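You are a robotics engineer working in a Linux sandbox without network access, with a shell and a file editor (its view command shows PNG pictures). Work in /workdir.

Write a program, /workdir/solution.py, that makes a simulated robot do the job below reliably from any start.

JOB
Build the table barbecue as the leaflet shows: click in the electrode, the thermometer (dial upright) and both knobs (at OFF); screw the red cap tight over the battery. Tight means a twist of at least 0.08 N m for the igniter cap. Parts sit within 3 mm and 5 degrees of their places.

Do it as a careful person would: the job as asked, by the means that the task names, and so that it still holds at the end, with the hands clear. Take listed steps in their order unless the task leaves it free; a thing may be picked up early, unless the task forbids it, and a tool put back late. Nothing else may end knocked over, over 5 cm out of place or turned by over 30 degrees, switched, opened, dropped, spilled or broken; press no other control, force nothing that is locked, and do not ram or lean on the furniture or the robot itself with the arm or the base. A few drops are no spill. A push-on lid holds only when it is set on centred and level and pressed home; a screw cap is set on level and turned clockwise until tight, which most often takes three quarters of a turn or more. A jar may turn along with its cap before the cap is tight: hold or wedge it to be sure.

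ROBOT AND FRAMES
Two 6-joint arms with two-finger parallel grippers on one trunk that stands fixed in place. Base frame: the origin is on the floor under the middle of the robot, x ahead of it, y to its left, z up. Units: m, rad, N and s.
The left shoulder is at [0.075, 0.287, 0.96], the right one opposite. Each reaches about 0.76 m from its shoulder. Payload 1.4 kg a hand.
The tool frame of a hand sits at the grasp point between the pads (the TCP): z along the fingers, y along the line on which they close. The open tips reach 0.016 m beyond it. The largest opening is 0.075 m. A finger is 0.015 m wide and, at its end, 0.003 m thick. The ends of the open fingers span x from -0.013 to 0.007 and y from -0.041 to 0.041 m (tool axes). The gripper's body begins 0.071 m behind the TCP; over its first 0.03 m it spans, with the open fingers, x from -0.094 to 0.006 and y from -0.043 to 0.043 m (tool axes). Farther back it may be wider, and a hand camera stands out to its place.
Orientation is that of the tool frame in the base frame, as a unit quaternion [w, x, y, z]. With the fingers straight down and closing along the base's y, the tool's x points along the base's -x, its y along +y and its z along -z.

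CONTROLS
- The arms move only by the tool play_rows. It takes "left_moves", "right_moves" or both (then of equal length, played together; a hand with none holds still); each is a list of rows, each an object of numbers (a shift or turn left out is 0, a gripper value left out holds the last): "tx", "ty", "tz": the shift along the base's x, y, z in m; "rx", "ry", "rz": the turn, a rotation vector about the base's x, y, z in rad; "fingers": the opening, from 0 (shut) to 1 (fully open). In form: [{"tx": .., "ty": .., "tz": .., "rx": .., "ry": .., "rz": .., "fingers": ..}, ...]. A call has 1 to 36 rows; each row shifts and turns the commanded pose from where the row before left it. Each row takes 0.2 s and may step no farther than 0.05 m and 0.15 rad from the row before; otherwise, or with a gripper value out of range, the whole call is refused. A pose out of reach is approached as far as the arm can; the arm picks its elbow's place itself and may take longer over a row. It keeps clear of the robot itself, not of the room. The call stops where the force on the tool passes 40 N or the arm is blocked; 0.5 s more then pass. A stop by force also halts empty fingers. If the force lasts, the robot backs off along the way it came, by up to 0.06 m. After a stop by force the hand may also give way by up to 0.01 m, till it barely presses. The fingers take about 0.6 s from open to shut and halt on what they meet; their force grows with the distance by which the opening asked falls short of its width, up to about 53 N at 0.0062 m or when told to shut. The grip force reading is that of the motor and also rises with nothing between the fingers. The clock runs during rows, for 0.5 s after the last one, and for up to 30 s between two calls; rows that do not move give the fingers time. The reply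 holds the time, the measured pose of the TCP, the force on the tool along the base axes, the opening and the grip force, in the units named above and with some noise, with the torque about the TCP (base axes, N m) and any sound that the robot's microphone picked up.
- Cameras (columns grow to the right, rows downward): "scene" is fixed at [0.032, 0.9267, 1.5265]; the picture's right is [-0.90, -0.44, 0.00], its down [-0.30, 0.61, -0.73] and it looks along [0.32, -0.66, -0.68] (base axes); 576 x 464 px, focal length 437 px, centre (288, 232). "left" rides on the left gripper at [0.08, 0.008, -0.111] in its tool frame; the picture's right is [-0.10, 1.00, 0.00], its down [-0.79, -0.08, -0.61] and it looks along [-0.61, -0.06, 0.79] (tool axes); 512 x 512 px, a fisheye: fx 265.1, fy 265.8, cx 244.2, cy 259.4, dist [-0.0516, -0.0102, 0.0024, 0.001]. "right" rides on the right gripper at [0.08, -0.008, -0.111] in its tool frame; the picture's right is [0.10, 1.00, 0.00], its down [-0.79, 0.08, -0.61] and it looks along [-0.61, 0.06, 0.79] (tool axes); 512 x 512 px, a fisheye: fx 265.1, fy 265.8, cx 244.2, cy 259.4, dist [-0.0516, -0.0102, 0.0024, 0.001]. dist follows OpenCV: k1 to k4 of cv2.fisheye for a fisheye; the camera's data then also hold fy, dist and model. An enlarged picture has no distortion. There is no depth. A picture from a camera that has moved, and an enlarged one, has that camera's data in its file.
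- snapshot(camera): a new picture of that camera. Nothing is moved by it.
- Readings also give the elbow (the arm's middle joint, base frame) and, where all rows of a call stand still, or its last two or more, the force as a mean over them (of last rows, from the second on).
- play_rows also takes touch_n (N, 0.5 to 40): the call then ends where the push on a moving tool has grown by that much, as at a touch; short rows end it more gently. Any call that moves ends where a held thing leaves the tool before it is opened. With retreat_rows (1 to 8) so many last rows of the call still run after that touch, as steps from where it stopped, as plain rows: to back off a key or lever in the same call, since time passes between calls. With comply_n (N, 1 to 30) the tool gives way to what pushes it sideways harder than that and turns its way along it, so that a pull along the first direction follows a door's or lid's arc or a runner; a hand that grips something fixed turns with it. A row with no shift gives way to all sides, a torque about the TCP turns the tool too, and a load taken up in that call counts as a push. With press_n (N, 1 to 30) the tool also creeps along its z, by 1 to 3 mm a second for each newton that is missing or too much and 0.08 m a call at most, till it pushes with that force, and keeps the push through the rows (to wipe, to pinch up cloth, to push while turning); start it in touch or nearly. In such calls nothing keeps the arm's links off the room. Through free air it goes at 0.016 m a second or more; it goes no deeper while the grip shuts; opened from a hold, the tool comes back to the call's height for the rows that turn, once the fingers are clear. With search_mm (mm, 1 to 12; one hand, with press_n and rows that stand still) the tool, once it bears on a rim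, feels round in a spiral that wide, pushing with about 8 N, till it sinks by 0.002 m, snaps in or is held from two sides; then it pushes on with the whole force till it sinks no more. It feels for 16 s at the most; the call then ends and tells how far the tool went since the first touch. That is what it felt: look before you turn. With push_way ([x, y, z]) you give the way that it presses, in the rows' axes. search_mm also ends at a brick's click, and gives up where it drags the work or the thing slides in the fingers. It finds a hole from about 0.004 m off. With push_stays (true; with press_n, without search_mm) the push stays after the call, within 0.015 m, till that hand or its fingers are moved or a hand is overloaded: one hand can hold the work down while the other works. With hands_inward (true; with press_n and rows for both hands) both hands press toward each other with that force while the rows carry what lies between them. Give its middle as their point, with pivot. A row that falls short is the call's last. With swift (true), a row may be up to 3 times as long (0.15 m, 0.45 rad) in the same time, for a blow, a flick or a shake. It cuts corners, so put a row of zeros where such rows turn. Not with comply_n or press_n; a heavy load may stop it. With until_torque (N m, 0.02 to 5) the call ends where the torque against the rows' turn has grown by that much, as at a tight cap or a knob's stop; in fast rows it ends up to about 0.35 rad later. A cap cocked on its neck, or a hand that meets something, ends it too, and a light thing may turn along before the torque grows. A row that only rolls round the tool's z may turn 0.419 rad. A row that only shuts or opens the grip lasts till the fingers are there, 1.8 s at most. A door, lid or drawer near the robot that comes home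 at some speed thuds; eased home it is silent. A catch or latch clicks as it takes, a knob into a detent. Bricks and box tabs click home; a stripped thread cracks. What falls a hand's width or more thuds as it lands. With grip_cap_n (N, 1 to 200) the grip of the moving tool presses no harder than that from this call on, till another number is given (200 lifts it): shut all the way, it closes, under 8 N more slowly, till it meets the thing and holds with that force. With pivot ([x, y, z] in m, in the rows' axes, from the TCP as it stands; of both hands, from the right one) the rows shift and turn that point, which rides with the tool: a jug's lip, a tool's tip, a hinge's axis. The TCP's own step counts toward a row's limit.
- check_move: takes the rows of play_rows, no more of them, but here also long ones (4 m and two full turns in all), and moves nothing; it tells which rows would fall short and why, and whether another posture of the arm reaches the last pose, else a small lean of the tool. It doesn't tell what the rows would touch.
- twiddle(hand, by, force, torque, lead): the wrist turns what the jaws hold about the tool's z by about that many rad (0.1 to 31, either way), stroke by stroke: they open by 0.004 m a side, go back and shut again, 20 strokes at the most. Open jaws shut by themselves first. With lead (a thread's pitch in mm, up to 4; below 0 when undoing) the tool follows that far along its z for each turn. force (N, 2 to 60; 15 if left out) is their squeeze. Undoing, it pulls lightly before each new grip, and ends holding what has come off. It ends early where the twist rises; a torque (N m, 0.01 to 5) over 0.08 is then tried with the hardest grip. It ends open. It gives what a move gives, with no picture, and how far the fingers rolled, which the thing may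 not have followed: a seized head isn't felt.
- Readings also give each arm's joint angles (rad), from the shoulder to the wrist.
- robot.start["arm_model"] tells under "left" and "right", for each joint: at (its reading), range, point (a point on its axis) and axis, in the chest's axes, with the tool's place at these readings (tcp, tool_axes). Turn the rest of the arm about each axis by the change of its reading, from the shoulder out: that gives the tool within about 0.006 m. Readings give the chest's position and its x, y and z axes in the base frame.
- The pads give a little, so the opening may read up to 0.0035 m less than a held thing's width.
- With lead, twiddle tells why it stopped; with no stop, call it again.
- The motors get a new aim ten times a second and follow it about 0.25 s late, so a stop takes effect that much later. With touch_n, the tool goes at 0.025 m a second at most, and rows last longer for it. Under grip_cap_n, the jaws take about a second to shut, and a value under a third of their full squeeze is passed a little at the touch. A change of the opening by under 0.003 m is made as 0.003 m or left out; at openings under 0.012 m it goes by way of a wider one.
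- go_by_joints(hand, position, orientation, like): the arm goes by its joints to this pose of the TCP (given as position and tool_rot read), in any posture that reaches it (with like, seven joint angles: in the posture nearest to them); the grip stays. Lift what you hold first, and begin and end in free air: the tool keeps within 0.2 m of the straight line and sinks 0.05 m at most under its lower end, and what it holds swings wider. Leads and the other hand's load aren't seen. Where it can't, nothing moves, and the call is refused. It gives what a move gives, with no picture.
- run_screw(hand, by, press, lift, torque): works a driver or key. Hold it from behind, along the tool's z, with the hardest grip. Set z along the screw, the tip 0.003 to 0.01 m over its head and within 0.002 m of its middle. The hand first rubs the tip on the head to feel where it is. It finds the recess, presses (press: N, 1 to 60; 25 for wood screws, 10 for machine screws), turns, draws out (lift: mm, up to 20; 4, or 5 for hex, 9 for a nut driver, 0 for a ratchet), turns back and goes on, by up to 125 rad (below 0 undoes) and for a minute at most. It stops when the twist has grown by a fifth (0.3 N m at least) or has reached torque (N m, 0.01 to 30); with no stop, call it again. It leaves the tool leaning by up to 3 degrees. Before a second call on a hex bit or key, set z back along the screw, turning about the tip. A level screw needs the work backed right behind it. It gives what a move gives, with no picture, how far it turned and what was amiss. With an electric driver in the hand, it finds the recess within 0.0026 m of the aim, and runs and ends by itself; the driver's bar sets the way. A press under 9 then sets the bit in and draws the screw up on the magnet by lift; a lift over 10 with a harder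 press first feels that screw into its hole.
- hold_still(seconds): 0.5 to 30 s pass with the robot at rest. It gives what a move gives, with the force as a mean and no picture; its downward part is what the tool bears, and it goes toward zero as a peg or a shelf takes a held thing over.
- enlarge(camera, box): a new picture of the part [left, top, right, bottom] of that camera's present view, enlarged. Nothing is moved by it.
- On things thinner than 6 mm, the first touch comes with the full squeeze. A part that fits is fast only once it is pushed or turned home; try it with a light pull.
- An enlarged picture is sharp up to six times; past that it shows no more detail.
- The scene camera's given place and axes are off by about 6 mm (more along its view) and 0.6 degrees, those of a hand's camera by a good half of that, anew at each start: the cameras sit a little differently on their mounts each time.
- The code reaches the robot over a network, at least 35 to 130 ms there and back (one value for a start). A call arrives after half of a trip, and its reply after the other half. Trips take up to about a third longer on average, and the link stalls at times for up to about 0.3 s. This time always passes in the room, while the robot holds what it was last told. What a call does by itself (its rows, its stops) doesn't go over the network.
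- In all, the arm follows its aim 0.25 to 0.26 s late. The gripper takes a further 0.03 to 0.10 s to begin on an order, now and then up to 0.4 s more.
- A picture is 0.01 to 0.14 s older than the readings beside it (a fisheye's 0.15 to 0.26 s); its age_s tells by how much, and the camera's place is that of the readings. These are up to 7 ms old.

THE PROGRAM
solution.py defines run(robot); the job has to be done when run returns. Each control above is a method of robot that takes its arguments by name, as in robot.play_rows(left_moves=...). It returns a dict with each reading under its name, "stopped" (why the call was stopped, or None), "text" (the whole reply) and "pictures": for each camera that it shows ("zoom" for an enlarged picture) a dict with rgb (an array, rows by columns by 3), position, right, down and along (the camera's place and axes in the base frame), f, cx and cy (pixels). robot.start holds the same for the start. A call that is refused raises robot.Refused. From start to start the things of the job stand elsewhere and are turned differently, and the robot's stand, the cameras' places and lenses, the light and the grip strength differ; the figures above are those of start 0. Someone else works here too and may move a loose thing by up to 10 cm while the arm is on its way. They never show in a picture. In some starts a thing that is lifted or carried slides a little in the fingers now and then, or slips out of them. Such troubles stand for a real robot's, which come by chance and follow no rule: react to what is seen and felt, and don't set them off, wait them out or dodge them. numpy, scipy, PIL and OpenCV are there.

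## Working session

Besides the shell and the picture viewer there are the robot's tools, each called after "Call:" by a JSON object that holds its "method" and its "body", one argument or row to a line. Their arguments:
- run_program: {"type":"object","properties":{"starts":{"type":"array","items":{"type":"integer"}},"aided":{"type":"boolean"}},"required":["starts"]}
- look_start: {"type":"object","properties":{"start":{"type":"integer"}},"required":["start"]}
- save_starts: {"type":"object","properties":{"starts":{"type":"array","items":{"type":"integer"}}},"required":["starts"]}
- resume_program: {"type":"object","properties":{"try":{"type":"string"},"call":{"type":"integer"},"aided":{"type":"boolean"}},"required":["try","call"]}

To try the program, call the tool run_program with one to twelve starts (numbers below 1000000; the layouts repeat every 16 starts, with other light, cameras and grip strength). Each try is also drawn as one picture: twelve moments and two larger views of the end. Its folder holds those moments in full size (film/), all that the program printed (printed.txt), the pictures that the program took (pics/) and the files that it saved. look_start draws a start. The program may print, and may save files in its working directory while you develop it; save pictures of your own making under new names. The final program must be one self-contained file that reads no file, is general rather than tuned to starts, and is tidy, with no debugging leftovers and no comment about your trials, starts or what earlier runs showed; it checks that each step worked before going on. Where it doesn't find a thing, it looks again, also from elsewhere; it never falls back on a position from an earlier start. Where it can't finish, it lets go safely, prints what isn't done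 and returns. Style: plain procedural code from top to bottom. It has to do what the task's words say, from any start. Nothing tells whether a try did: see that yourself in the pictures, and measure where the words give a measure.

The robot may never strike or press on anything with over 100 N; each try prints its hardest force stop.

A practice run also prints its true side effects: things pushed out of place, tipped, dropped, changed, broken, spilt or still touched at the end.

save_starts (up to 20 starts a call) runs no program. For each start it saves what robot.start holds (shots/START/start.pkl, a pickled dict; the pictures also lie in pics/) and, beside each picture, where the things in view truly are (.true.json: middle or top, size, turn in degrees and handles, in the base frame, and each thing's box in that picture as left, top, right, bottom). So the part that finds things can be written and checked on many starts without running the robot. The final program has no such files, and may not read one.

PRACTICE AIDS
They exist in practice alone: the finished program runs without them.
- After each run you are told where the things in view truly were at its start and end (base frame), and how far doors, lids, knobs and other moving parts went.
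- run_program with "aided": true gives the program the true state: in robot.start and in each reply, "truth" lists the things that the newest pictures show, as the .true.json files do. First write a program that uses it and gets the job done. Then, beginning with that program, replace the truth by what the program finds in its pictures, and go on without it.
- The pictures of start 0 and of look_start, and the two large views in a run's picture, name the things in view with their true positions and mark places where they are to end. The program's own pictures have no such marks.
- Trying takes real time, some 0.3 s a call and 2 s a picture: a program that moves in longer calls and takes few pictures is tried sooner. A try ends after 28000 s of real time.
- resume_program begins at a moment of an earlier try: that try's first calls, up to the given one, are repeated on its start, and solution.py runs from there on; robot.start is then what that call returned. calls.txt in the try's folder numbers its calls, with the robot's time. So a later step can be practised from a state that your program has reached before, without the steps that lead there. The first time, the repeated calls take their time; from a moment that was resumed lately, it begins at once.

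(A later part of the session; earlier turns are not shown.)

```bash
cd /workdir && wc -l src/*.py && cat src/a_base.py src/e_arm.py src/f_world.py
```

```text
   108 src/a_base.py
   110 src/b_mesh.py
   247 src/c_models.py
   192 src/d_fit.py
    90 src/e_arm.py
   229 src/f_world.py
   300 src/g_motion.py
   183 src/h_sight.py
   418 src/i_find.py
   128 src/i_gone.py
   325 src/j_plan.py
   330 src/k_handle.py
   101 src/l_turn.py
   241 src/m_job.py
  3002 total
"""Builds the table barbecue with two soft arms, guided by the hand cameras."""
import functools
import itertools

import cv2
import numpy as np
from scipy.spatial import ConvexHull, cKDTree
from scipy.spatial.transform import Rotation

cv2.setNumThreads(1)
MM = 0.001
DEG = np.pi / 180
UP = np.array([0.0, 0.0, 1.0])

# ---------------------------------------------------------------- poses


def rot_x(a):
    c, s = np.cos(a), np.sin(a)
    return np.array([[1, 0, 0], [0, c, -s], [0, s, c]])


def rot_y(a):
    c, s = np.cos(a), np.sin(a)
    return np.array([[c, 0, s], [0, 1, 0], [-s, 0, c]])


def rot_z(a):
    c, s = np.cos(a), np.sin(a)
    return np.array([[c, -s, 0], [s, c, 0], [0, 0, 1]])


def rot(vector):
    return cv2.Rodrigues(np.asarray(vector, float))[0]


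def rotvec(R):
    return Rotation.from_matrix(R).as_rotvec()


def pose(R=np.eye(3), p=(0, 0, 0)):
    T = np.eye(4)
    T[:3, :3] = R
    T[:3, 3] = p
    return T


def shift(x, y, z):
    return pose(p=(x, y, z))


def spin(a):
    return pose(rot_z(a))


def raised(T, height):
    return shift(0, 0, height) @ T


def inverse(T):
    return np.linalg.inv(T)


def carry(T, points):
    """Points moved by a pose, or by each of a stack of poses."""
    moved = np.atleast_2d(points) @ np.swapaxes(T[..., :3, :3], -1, -2) + T[..., None, :3, 3]
    return moved if np.ndim(points) > 1 else moved[..., 0, :]


def nudge(T, step):
    """T shifted by step[:3] and turned by step[3:] about its origin, both in the outer axes."""
    return pose(rot(step[3:]) @ T[:3, :3], T[:3, 3] + step[:3])


def step_to(A, B):
    """The step for which nudge(A, step) is B."""
    return np.r_[B[:3, 3] - A[:3, 3], rotvec(B[:3, :3] @ A[:3, :3].T)]


def skew(v):
    return np.array([[0, -v[2], v[1]], [v[2], 0, -v[0]], [-v[1], v[0], 0]])


def norm(v):
    return np.linalg.norm(v, axis=-1)


def unit(v):
    return v / (norm(v)[..., None] + 1e-12)


def wrap(a):
    return (a + np.pi) % (2 * np.pi) - np.pi


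def yaw_of(T):
    return np.arctan2(T[1, 0] - T[0, 1], T[0, 0] + T[1, 1])


def tilt_of(T):
    return np.arccos(np.clip(T[..., 2, 2], -1, 1))


def pointing(yaw, pitch=0.0):
    """The tool's axes with the fingers down and the camera at the back of this heading, tipped ahead by pitch."""
    return rot_z(yaw) @ rot_y(-pitch) @ np.diag([-1.0, 1.0, -1.0])


# ---------------------------------------------------------------- the arms

HANDS = ("left", "right")
FRICTION = np.array([0.11, 0.27, 0.08, 0.5, 0.42, 0.45]) * DEG
ARMS = {hand: dict(errors=np.zeros(18), heading=np.zeros(6), flank=np.zeros(6), lag=np.zeros(6), friction=FRICTION)
        for hand in HANDS}
ZEROS, SAG, SLOP, FOOT = slice(0, 6), slice(6, 9), slice(9, 15), slice(15, 18)
SIDE = {"left": -1.0, "right": 1.0}
JOINT_LOW = np.array([-2.583, -1.536, 0.035, -1.536, 0.035, -2.059])
JOINT_HIGH = np.array([3.019, 2.059, 3.054, 1.536, 3.107, 2.059])
SHOULDER, UPPER_ARM, FOREARM, WRIST = 0.02, 0.264, np.array([-0.06, 0, 0.245]), 0.074
WRIST_TO_TCP = np.array([0.044, 0, 0.1663])
FOREARM_OUTLINE = [(-112, 35), (-112, 18), (-75, -8), (-40, -35), (0, -40), (-25, 90), (-30, 180), (-22, 245), (-60, 282),
                   (-102, 262), (-104, 215), (-92, 175), (-92, 110), (-100, 60), (-112, 35)]
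FOREARM_DOTS = MM * np.array([(x, y, z) for a, b in itertools.pairwise(np.array(FOREARM_OUTLINE))
                              for x, z in np.linspace(a, b, 1 + int(norm(a - b) / 22), False) for y in (-35, 0, 35)])
MOTOR_DOTS = np.vstack([(-x, 0, WRIST) + 0.033 * unit(np.array(list(itertools.product((-1, 0, 1), repeat=3)), float))[::2]
                        for x in (0.03, 0.055)])


def other(hand):
    return HANDS[hand == "left"]


def arm_base(hand):
    return np.array([0.06, -0.3 * SIDE[hand], 0.96]) + ARMS[hand]["errors"][FOOT]


def arm_chain(hand, q):
    """A point on each joint's axis, the axes and the tool's pose."""
    s = SIDE[hand]
    R1 = rot_z(s * q[0])
    R4 = R1 @ rot_y(q[1] + q[2] + q[3])
    R5 = R4 @ rot_x(s * q[4])
    R = R5 @ rot_y(q[5]) @ [[1, 0, 0], [0, 0, s], [0, -s, 0]]
    points = np.cumsum([arm_base(hand), R1[:, 0] * SHOULDER, (R1 @ rot_y(q[1]))[:, 2] * UPPER_ARM,
                        R1 @ rot_y(q[1] + q[2]) @ FOREARM, R4[:, 2] * WRIST, np.zeros(3)], 0)
    axes = np.array([s * UP, R1[:, 1], R1[:, 1], R1[:, 1], s * R4[:, 0], R5[:, 1]])
    return points, axes, pose(R, points[5] + R @ WRIST_TO_TCP)


def forward(hand, q):
    return arm_chain(hand, q)[2]


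def joint_motion(hand, q, point):
    """The step of a point of the tool (in the base frame) for a turn of each joint."""
    points, axes, _ = arm_chain(hand, q)
    return np.vstack([np.cross(axes, point - points).T, axes.T])


def joints_for(hand, T):
    """Joint angles (elbow up) for one tool pose or a stack of them; NaN where the arm is too short."""
    s = SIDE[hand]
    R = T[..., :3, :3]
    w = T[..., :3, 3] - R @ WRIST_TO_TCP - arm_base(hand)
    swing = np.arctan2(w[..., 1], w[..., 0])
    c, n = np.cos(swing)[..., None], np.sin(swing)[..., None]
    outward, sideways = c * R[..., 0, :] + n * R[..., 1, :], c * R[..., 1, :] - n * R[..., 0, :]
    q5 = np.arccos(np.clip(s * sideways[..., 2], -1, 1))
    q6 = np.arctan2(s * sideways[..., 0], sideways[..., 1])
    pitch = np.arctan2(outward[..., 2], R[..., 2, 2]) % (2 * np.pi)
    r = np.hypot(w[..., 0], w[..., 1]) - SHOULDER - WRIST * np.sin(pitch)
    u = w[..., 2] - WRIST * np.cos(pitch)
    fore = norm(FOREARM)
    cosine = (r * r + u * u - UPPER_ARM ** 2 - fore ** 2) / (2 * UPPER_ARM * fore)
    bend = np.arccos(np.where(abs(cosine) < 1, cosine, np.nan))
    q2 = np.arctan2(r, u) - np.arctan2(fore * np.sin(bend), UPPER_ARM + fore * np.cos(bend))
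    q3 = bend + np.arctan2(-FOREARM[0], FOREARM[2])
    return np.stack([s * swing, q2, q3, pitch - q2 - q3, q5, q6], -1)


def forearm_points(hand, q):
    """Dots on the beak of the elbow, on the forearm and on the wrist's motor, for one posture or a stack of them."""
    swing, slopes = SIDE[hand] * q[..., :1], np.cumsum(q[..., 1:4], -1)[..., None]
    out, up, dots = SHOULDER + UPPER_ARM * np.sin(slopes[..., 0, :]), UPPER_ARM * np.cos(slopes[..., 0, :]), []
    for k, link in ((1, FOREARM_DOTS), (2, MOTOR_DOTS)):
        (x, y, z), sine, cosine = link.T, np.sin(slopes[..., k, :]), np.cos(slopes[..., k, :])
        far, high = out + x * cosine + z * sine, up + z * cosine - x * sine
        dots.append(np.stack([far * np.cos(swing) - y * np.sin(swing), far * np.sin(swing) + y * np.cos(swing), high], -1))
        out, up = out + FOREARM[0] * cosine + FOREARM[2] * sine, up + FOREARM[2] * cosine - FOREARM[0] * sine
    return arm_base(hand) + np.concatenate(dots, -2)


def joint_room(q):
    """How far (rad) a posture is from the nearest joint stop and from a straight elbow."""
    room = np.minimum(np.minimum(q - JOINT_LOW, JOINT_HIGH - q).min(-1), (q[..., 2] - 0.5) / 2)
    return np.where(np.isnan(room), -1, room)


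# ---------------------------------------------------------------- what is believed: one Kalman filter over all frames
#
# Every node has a parent, a pose T in it and six places in the filter. An arm has eighteen: the zero error of each
# joint, the sag of three of them under the arm's weight, the present play in each, and the shift of its foot.

NODES = {}
BELIEF = {"cov": np.zeros((0, 0))}
ZERO_ERROR = np.array([0.5, 0.45, 0.6, 3.3, 1.7, 3.6]) * DEG
PLAY = np.array([0.07, 0.1, 0.12, 0.15, 0.15, 0.2]) * DEG
BACKLASH = np.array([0.07, 0.06, 0.01, 0.02, 0.03, 0.02]) * DEG
GIVE = np.array([0.25, 0.05, 0, 0.1, 0, 0]) * DEG


def new_places(sigmas):
    old = len(BELIEF["cov"])
    BELIEF["cov"] = np.pad(BELIEF["cov"], (0, len(sigmas)))
    BELIEF["cov"][old:, old:] = np.diag(np.square(sigmas))
    return np.arange(old, old + len(sigmas))


def doubt(across, height, tilt, turn):
    """The spread of a pose, from mm and degrees."""
    return np.diag([across * MM, across * MM, height * MM, tilt * DEG, tilt * DEG, turn * DEG])


def set_node(name, parent, T, spread, **facts):
    """Enters a node, or gives it a new pose that owes nothing to its past."""
    node = NODES.setdefault(name, {})
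    if "places" not in node:
        node["places"] = new_places(np.zeros(6))
    node.update(parent=parent, T=T, **facts)
    places = node["places"]
    BELIEF["cov"][places] = 0
    BELIEF["cov"][:, places] = 0
    loosen(name, spread)


def loosen(name, spread):
    places = NODES[name]["places"]
    BELIEF["cov"][np.ix_(places, places)] += spread @ spread.T


def note_pose(hand, read):
    """Enters the tool's pose as the motors tell it; what was learnt of the play in the joints fades as they move.

    A link trails its motor by the backlash, and gives a little to the torque on it."""
    arm = ARMS[hand]
    q = joints_for(hand, shift(*arm["errors"][FOOT]) @ read)
    if np.isnan(q).any():
        q = arm["encoders"]
    moved = abs(q - arm.get("q", q))
    kept = np.exp(-moved.max() / 0.25 - moved / 0.08)
    play = arm["places"][SLOP]
    arm["errors"][SLOP] *= kept
    BELIEF["cov"][play] *= kept[:, None]
    BELIEF["cov"][:, play] *= kept
    BELIEF["cov"][play, play] += PLAY ** 2 * (1 - kept ** 2)
    arm["flank"] = np.clip(arm["flank"] + (q - arm.get("q", q)) / (0.1 * DEG), -1, 1)
    arm["twists"] = np.r_[arm["force"], arm["torque"]] @ joint_motion(hand, q, read[:3, 3])
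    arm.update(q=q, lag=GIVE * arm["twists"] - BACKLASH * arm["flank"])


def note_readings(reply):
    for hand in HANDS:
        w, x, y, z = reply[hand + "_tool_rot"]
        ARMS[hand].update(read=pose(Rotation.from_quat([x, y, z, w]).as_matrix(), reply[hand + "_position"]),
                          encoders=np.delete(reply[hand + "_joint angles"], 2), gap=reply[hand + "_finger_gap"],
                          force=np.array(reply.get(hand + "_mean force", reply[hand + "_force"])),
                          torque=np.array(reply[hand + "_wrist_torque"]), squeeze=reply[hand + "_gripper_force"])
        note_pose(hand, ARMS[hand]["read"])


def joint_errors(hand, q):
    """True less read joint angles at this posture, and their dependence on the arm's places in the filter."""
    points, axes, T = arm_chain(hand, q)
    weights = np.array([points[2], points[3], carry(T, [-0.04, 0, -0.13])])
    levers = np.cross(weights[None] - points[1:4, None], -UP) @ axes[1]
    sag = (levers * np.triu(np.ones((3, 3)))) @ [12, 10, 10] - [5, 4, 0]
    share = np.hstack([np.eye(6), np.eye(6)[:, 1:4] * sag, np.eye(6), np.zeros((6, 3))])
    return share @ ARMS[hand]["errors"] + ARMS[hand]["lag"], share


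def true_joints(hand):
    return ARMS[hand]["q"] + joint_errors(hand, ARMS[hand]["q"])[0]


def lever(offset):
    """Carries a step over to a point that lies this far off."""
    L = np.eye(6)
    L[:3, 3:] = -skew(offset)
    return L


def both(R):
    return np.kron(np.eye(2), R)


def trace(name):
    """A node's pose in the base frame, and how it steps with each place of the filter."""
    J = np.zeros((6, len(BELIEF["cov"])))
    if name is None:
        return np.eye(4), J
    if name in ARMS:
        arm = ARMS[name]
        error, share = joint_errors(name, arm["q"])
        T = forward(name, arm["q"] + error)
        J[:, arm["places"]] = joint_motion(name, arm["q"] + error, T[:3, 3]) @ share
        J[:3, arm["places"][FOOT]] = np.eye(3)
        return T, J
    node = NODES[name]
    P, J = trace(node["parent"])
    T = P @ node["T"]
    J = lever(T[:3, 3] - P[:3, 3]) @ J
    J[:, node["places"]] += both(P[:3, :3])
    return T, J


def where(name):
    if name in NODES:
        return where(NODES[name]["parent"]) @ NODES[name]["T"]
    return np.eye(4) if name is None else forward(name, true_joints(name))


def relative(name, base):
    """The pose of a node in the base frame, and how it steps against another node."""
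    (T, J), (B, K) = trace(name), trace(base)
    return T, J - lever(T[:3, 3] - B[:3, 3]) @ K


def reparent(name, parent):
    node = NODES[name]
    T, H = relative(name, parent)
    back = inverse(where(parent))
    A = np.eye(len(BELIEF["cov"]))
    A[node["places"]] = both(back[:3, :3]) @ H
    BELIEF["cov"] = A @ BELIEF["cov"] @ A.T
    node.update(parent=parent, T=back @ T)


def root_of(cov):
    values, vectors = np.linalg.eigh(cov + np.eye(6) * 1e-12)
    return vectors * np.sqrt(np.maximum(values, 1e-12))


def apply_change(change):
    for node in NODES.values():
        node["T"] = nudge(node["T"], change[node["places"]])
    for arm in ARMS.values():
        arm["errors"] += change[arm["places"]]


def absorb(name, base, found, info, pull=np.zeros(6)):
    """Takes in that a node stands at the pose found, if base stands where it is believed to, with this information."""
    P, before = BELIEF["cov"], where(base)
    total = np.zeros(len(P))
    for _ in range(3):
        T, H = relative(name, base)
        moved = where(base) @ inverse(before)
        turn = both(moved[:3, :3])
        now = turn @ info @ turn.T
        gain = P @ H.T @ np.linalg.inv(np.eye(6) + now @ H @ P @ H.T)
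        change = gain @ (turn @ pull + now @ (step_to(T, moved @ found) + H @ total)) - total
        apply_change(change)
        total += change
    P = P - gain @ now @ H @ P
    BELIEF["cov"] = (P + P.T) / 2


def spread_against(name, base):
    H = relative(name, base)[1]
    return root_of(H @ BELIEF["cov"] @ H.T)


def take_fit(name, base, result, floor=doubt(0.2, 0.2, 0.15, 0.15)):
    """Absorbs a fit, but trusts it no further than the mesh is true."""
    damp = np.linalg.inv(np.eye(6) + result["info"] @ floor @ floor.T)
    absorb(name, base, result["T"], damp @ result["info"], damp @ result["pull"])


def camera_pose(lens):
    axes = np.array([lens["right"], lens["down"], lens["along"]]).T
    return pose(Rotation.from_matrix(axes).as_matrix(), lens["position"])


def begin_belief(start):
    """Straight ahead of its shoulder a tool stands about where it is read, however far the joints are off."""
    for arm in ARMS.values():
        arm["places"] = new_places(np.r_[ZERO_ERROR, [0.1 * DEG] * 3, PLAY, [2.5 * MM] * 3])
    note_readings(start)
    for hand, arm in ARMS.items():
        ahead = arm_base(hand) + (0.32, 0, -0.06)
        motion = joint_motion(hand, joints_for(hand, pose(pointing(0), ahead)), ahead)
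        A = np.eye(len(BELIEF["cov"]))
        A[np.ix_(arm["places"][FOOT], arm["places"][ZEROS])] = -motion[:3]
        BELIEF["cov"] = A @ BELIEF["cov"] @ A.T
        lens = start["pictures"][hand]
        arm.update(mount=inverse(arm["read"]) @ camera_pose(lens), lens=lens)
        set_node(hand + " camera", hand, arm["mount"], doubt(3.5, 3.5, 0.35, 0.35))
    set_node("table", None, shift(0, 0, 0.74), doubt(0, 5, 0, 0))


def things(*kinds):
    return [name for name, node in NODES.items() if "kind" in node and (not kinds or node["kind"] in kinds)]


def kind_of(name):
    return KINDS[NODES[name]["kind"]]


def is_long(name):
    return bool(kind_of(name)["shell"]["high"][1] > 0.03)


def holder_of(name):
    return NODES[name]["parent"] if NODES[name]["parent"] in HANDS else None


def load_of(hand):
    return next((name for name in things() if holder_of(name) == hand), None)


def middle_of(name, T=None):
    return carry(where(name) if T is None else T, (kind_of(name)["shell"]["low"] + kind_of(name)["shell"]["high"]) / 2)


def table_height():
    return NODES["table"]["T"][2, 3]
```

```bash
cd /workdir && cat src/g_motion.py
```

```text
# ---------------------------------------------------------------- moving an arm

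RIG = {"heard": "", "surveyed": False, "daring": 0.0}
SLAB = shell([block(0, 0, 2000, 2000, -500, 0, "table")], 9000)
TRUNK = shell([block(30, 0, 135, 440, 760, 858, "hand"), block(-55, 0, 45, 45, 840, 1600, "hand")]
              + [lathe([(66, 840), (66, 1000)], "hand", 60, y, sides=12) for y in (-300, 300)], 9000)
CUPBOARD = shell([block(-107, -841, 160, 350, 453, 1200, "green"), block(-192, -841, 35, 330, 437, 453, "white"),
                  block(-287, -841, 20, 60, 480, 650, "steel")], 9000)
UNKNOWN_ROOM = shell([block(830, -600, 500, 450, 1150, 2000, "table"), block(1000, 0, 550, 2000, 0, 2000, "table")], 9000)
TABLETOP = np.array([(x, y, 0) for x in (-0.488, 0.06) for y in (-0.5, 0.485)])
UNSEEN = 0.11
PARKED = {"left": pose(pointing(0.8), (0.22, 0.48, 0.97)), "right": pose(pointing(-0.8), (0.23, -0.49, 0.89))}


class Trouble(Exception):
    """A step did not go as planned."""


def call(control, **arguments):
    try:
        reply = getattr(RIG["robot"], control)(**arguments)
    except RIG["robot"].Refused as refusal:
        raise Trouble(f"the robot refused a move: {refusal}")
    note_readings(reply)
    RIG["heard"] += " " + (reply.get("heard") or "")
    return reply


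def row_of(step):
    return dict(zip(("tx", "ty", "tz", "rx", "ry", "rz"), np.asarray(step, float).tolist()))


def play(hand, rows, **options):
    """Plays rows, in as many calls as it takes, and tells why they were stopped, if they were."""
    for first in range(0, len(rows), 36):
        stopped, load = call("play_rows", **{hand + "_moves": rows[first:first + 36]}, **options)["stopped"], load_of(hand)
        if stopped:
            ARMS[hand]["heading"] = np.zeros(6)
        if load and ("left the tool" in (stopped or "") or ARMS[hand]["gap"] < NODES[load]["width"] - 6 * MM):
            lose(load, True)
            raise Trouble("it slipped out")
        if stopped:
            return stopped
    return None


def set_fingers(hand, gap, squeeze=200, wait=1):
    play(hand, [{"fingers": float(np.clip(gap / WIDEST, 0, 1))}] + [{}] * wait, grip_cap_n=squeeze)


def drive(hand, path, pace=1.0, wait=1, **options):
    """Goes through these true joint angles; each joint is led by as much as its friction holds it back."""
    arm, commands = ARMS[hand], []
    heading, before = arm["heading"], arm["heading"]
    for k, q in enumerate(path):
        if k:
            ahead = path[min(k + 3, len(path) - 1)] - path[k - 1]
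            heading = np.where(abs(ahead) > 0.3 * FRICTION, np.sign(ahead), heading)
        commands.append(forward(hand, q - joint_errors(hand, q)[0] + (heading - before) * arm["friction"]))
    arm["heading"] = heading
    rows, last = [], commands[0]
    for T, following in zip(commands[1:], commands[2:] + [None]):
        if following is None or row_share(step_to(last, following)) > pace:
            step = step_to(last, T)
            count = 1 + int(row_share(step) / pace)
            rows += [row_of(step / count)] * count
            last = T
    return play(hand, rows + [{}] * wait, **options)


def row_share(step):
    return max(norm(step[:3]) / 0.045, norm(step[3:]) / 0.14)


def straight(hand, aim):
    """The joint angles along a straight line of the tool; NaN where it is out of reach."""
    start = where(hand)
    step = step_to(start, aim)
    return joints_for(hand, np.array([nudge(start, step * t) for t in np.linspace(0, 1, 2 + int(4 * row_share(step)))]))


def glide(hand, aim, pace=0.5, **options):
    path = straight(hand, aim)
    if np.isnan(path).any():
        raise Trouble("out of reach")
    return drive(hand, path, pace, **options)


def offset_to(hand, aim, points):
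    """The shift that takes the middle of these points of the tool to where the aim puts it."""
    return (carry(aim, points) - carry(where(hand), points)).mean(0)


def shove(hand, points, move, wrist=(0, 0, 0)):
    """A short move of these points of the tool by the three big joints, while the wrist's joints turn as given.

    What a joint falls short by when it turns back teaches its friction."""
    arm, q, step = ARMS[hand], true_joints(hand), np.r_[0.0, 0, 0, wrist]
    goal = carry(forward(hand, q), points).mean(0) + move
    for _ in range(4):
        point = carry(forward(hand, q + step), points).mean(0)
        step[:3] += np.linalg.solve(joint_motion(hand, q + step, point)[:3, :3], goal - point)
    if norm(point - goal) > MM or arm_room(hand, q + step) < -0.12:
        raise Trouble("out of reach")
    heading, before, force = arm["heading"], arm["encoders"] + arm["lag"], arm["force"]
    drive(hand, [q, q + step], 0.4, 2)
    if norm(arm["force"] - force) < 6:
        short = (step - arm["encoders"] - arm["lag"] + before) * arm["heading"] * (arm["heading"] * heading < 0)
        arm["friction"] = np.clip(arm["friction"] + 0.2 * short, 0.2 * FRICTION, 3 * FRICTION)


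def wrist_turns(hand, aim, lean, twist):
    """What the wrist's joints have to turn by, as far as the arm has room for it, leaving out what is within this
    lean, or this twist about the vertical."""
    q, path = true_joints(hand), straight(hand, aim)
    leaflet = off_leaflet(hand, np.nan_to_num(path))
    fine = (arm_room(hand, path) > min(arm_room(hand, q) - 0.015, 0.02)) & (leaflet > min(leaflet[0] - 2 * MM, 0))
    step = path[max(np.argmin(np.r_[fine, False]) - 1, 0)] - q
    left = np.r_[0, 0, 0, np.where(abs(step[3:5]) < lean * np.array([1, 0.6]), step[3:5], 0), 0]
    about_vertical = joint_motion(hand, q, aim[:3, 3])[5]
    if abs(about_vertical[5]) > 0.4:
        step[5] += about_vertical @ left / about_vertical[5]
    return (step - left)[3:] * (1, 1, abs(step[5]) > twist)


def home_in(hand, aim, points, tolerance, lean=2 * DEG, twist=1.5 * DEG, tries=6):
    """Small corrections until the tool is at the aim; tells whether it was there already. Height counts less."""
    for turn in range(tries):
        move, wrist = offset_to(hand, aim, points), wrist_turns(hand, aim, lean, twist)
        if norm(move * (1, 1, 0.35)) < tolerance and not wrist.any():
            return turn == 0
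        shove(hand, points, move * np.interp(norm(move), (MM, 4 * MM), (0.7, 0.95)), 0.9 * wrist)
    return False


def lower(hand, aim, points, stride=0.0025, up=UP, leeway=1.0):
    """Goes down in short strides that also take out the drift, till it is at the aim or comes to rest on something.

    The wrist, which sticks most, is kept still over the first of them; if they drift beyond the leeway, it gives up."""
    arm, stalls, behind, spent = ARMS[hand], 0, 0.0, np.zeros(3)
    free, start = arm["force"] @ up + 3, -offset_to(hand, aim, points) @ up
    while stalls < 2 and arm["force"] @ up < free + 4:
        move = offset_to(hand, aim, points)
        height = -move @ up
        if height < 0.7 * MM:
            return True
        if height > start - 8 * MM and norm(move + height * up) > leeway:
            return False
        down = min(stride, height + 0.5 * MM)
        aside = (np.clip(spent + 0.6 * (move + height * up), -3 * MM, 3 * MM) - spent) * (stalls == 0)
        spent += aside
        level = shift(*(height - down) * up) @ aim
        wrist = wrist_turns(hand, level, 3 * DEG, 2 * DEG)
        bend = (straight(hand, level)[-1] - true_joints(hand))[3]
        if not wrist[0] and bend * arm["heading"][3] > 0 and height < start - 7 * MM:
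            wrist[0] = np.clip(bend, -4.5 * down, 4.5 * down)
        shove(hand, points, aside - down * up, wrist)
        sunk = height + offset_to(hand, aim, points) @ up
        stalls = stalls + 1 if sunk < 0.4 * down else 0
        behind = max(behind + down - sunk, 0) * (sunk < 0.8 * down)
        if not behind:
            free = arm["force"] @ up
    if behind > 2 * MM:
        shove(hand, points, (behind - 2 * MM) * up)
    return True


def room_bodies():
    """The wall that the leaflet's stand is backed against, and the cupboard that hangs on it."""
    if not things("stand"):
        return [(UNKNOWN_ROOM, np.eye(4))]
    return [(SLAB, where("stand") @ pose(rot_y(-np.pi / 2), (0.055, 0, 0))), (CUPBOARD, where("stand"))]


def off_leaflet(hand, postures):
    """How far the forearm and the wrist keep from the leaflet in these postures."""
    return clearance(forearm_points(hand, postures), [(kind_of(name)["shell"], where(name)) for name in things("stand")])


def within_table(points):
    """How far these points lie inside the edge of the table."""
    local = carry(inverse(where("stand")), points)[..., :2]
    return np.minimum(local - TABLETOP[0, :2], TABLETOP[-1, :2] - local).min(-1)


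def obstacles(*apart):
    """All that stands in the room, but for these things and what the hands carry."""
    bodies = [(kind_of(name)["shell"], where(name)) for name in things() if name not in apart and not holder_of(name)]
    return bodies + room_bodies() + [(TRUNK, np.eye(4))] + [(SLAB, raised(where("table"), UNSEEN))] * (not RIG["surveyed"])


def surroundings(hand):
    """All that an arm has to keep clear of when it travels."""
    return obstacles() + [(SLAB, where("table")), (hand_at(ARMS[other(hand)]["gap"])["shell"], where(other(hand)))]


def arm_dots(hand, postures):
    """Dots on the hand, on what it carries and round the wrist and the forearm, for each posture."""
    dots = hand_at(ARMS[hand]["gap"])["shell"]["dots"][::2]
    load = load_of(hand)
    if load:
        held = kind_of(load)["shell"]["dots"]
        dots = np.vstack([dots, carry(NODES[load]["T"], held[::1 + len(held) // 300])])
    return np.array([np.vstack([carry(forward(hand, q), dots), forearm_points(hand, q)]) for q in postures])


def route(hand, goal, margin):
    """Joint angles along a free way to this posture: direct, or else from two random trees that grow together."""
    start, bodies = true_joints(hand), surroundings(hand)
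    reach = np.array([0.5, 0.5, 0.4, 0.25, 0.2, 0.15])
    ends = [(q, clearance(arm_dots(hand, [q]), bodies)[0]) for q in (start, goal)]

    def between(a, b):
        return np.linspace(a, b, 2 + int(norm((b - a) * reach) / 0.01))

    def free(postures, growth):
        needed = np.min([min(room * 0.75, room - MM) + growth * norm((postures - q) * reach) for q, room in ends], 0)
        return (clearance(arm_dots(hand, postures), bodies, margin + MM) >= np.minimum(needed, margin)).all()

    def open_way(a, b, growth=0.15):
        """Near its ends a way may be as tight as they are."""
        postures = between(a, b)[1:]
        return all(free(postures[k::4], growth) for k in (2, 0, 1, 3) if k < len(postures))

    def over(q, height):
        """A posture with the tool at least this high, drawn in towards the shoulder if it has to be."""
        T = forward(hand, q)
        inward = unit((arm_base(hand) - T[:3, 3]) * (1, 1, 0))
        ups = joints_for(hand, np.array([shift(*inward * d) @ raised(T, max(height - T[2, 3], 0)) for d in np.arange(8) / 100]))
        return ups[np.argmax(np.minimum(arm_room(hand, ups), 0.06))]

    way = [start, goal] if open_way(start, goal) else None
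    for height in table_height() + np.arange(0.06, 0.3, 0.02):
        a, b = over(start, height), over(goal, height)
        if not way and arm_room(hand, np.array([a, b])).min() > 0 and open_way(a, b):
            way = [start, a, b, goal] if open_way(start, a, 0.02) and open_way(b, goal, 0.02) else None
    pick = np.random.default_rng(0)
    trees = [[[start]], [[goal]]]
    for turn in range(500):
        if way:
            break
        own, far = trees[turn % 2], trees[1 - turn % 2]
        towards = start + pick.random() * (goal - start) + pick.standard_normal(6) * 0.5 - (0, 0.3, 0, 0, 0, 0)
        branch = min(own, key=lambda chain: norm((chain[-1] - towards) * reach))
        step = towards - branch[-1]
        q = branch[-1] + step * min(1, pick.choice((0.02, 0.06, 0.15)) / norm(step * reach))
        if arm_room(hand, q) > 0.04 and open_way(branch[-1], q):
            own.append(branch + [q])
            facing = min(far, key=lambda chain: norm((chain[-1] - q) * reach))
            if open_way(q, facing[-1]):
                way = (own[-1] + facing[::-1])[::-1 if turn % 2 else 1]
    if not way:
        if margin < 0.01:
            raise Trouble("no free way")
        return route(hand, goal, margin * 0.6)
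    legs, k = [], 0
    while k < len(way) - 1:
        last = next(j for j in range(len(way) - 1, k, -1) if j == k + 1 or open_way(way[k], way[j]))
        legs.append(between(way[k], way[last]))
        k = last
    return legs


def arm_room(hand, q):
    return joint_room(q - ARMS[hand]["errors"][ZEROS])


def follow(hand, leg, wait):
    """Goes along one leg of a route, and tells whether the arm was stopped. Through tight places it feels its way
    bit by bit, and takes out the drift before each bit."""
    tight, k = clearance(arm_dots(hand, leg), surroundings(hand), 0.02) < 0.011, 1
    while k < len(leg):
        count = np.argmax(np.r_[tight[k:] != tight[k], True])
        if tight[k]:
            count, pace, options = min(count, 4), 0.2, dict(wait=2, touch_n=15)
            home_in(hand, forward(hand, leg[k - 1]), np.zeros((1, 3)), 2 * MM, tries=2)
        else:
            pace, options = 0.6 if load_of(hand) else 0.9, dict(wait=wait if k + count == len(leg) else 2)
        if drive(hand, np.vstack([true_joints(hand), leg[k:k + count]]), pace, **options):
            return True
        k += count
    return False


def travel(hand, aim, alone=True, gap=None):
    """Takes the tool to a pose in free air; the other arm first gets out of the way. A heavy load makes the arm sag."""
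    if alone and norm(where(other(hand))[:3, 3] - PARKED[other(hand)][:3, 3]) > 0.04:
        travel(other(hand), PARKED[other(hand)], False)
    goal, load = joints_for(hand, aim), load_of(hand)
    if arm_room(hand, goal) < 0:
        raise Trouble("out of reach")
    if gap is not None:
        set_fingers(hand, gap, wait=0)
    legs = route(hand, goal, 0.035 if load and (load == "hood" or NODES[load]["astray"]) else 0.02)
    if any(follow(hand, leg, 3 if leg is legs[-1] else 1) for leg in legs):
        raise Trouble("the arm met something on its way")
    if row_share(step_to(where(hand), aim)) > (0.9 if load == "hood" else 0.6):
        raise Trouble("the arm fell short")
```

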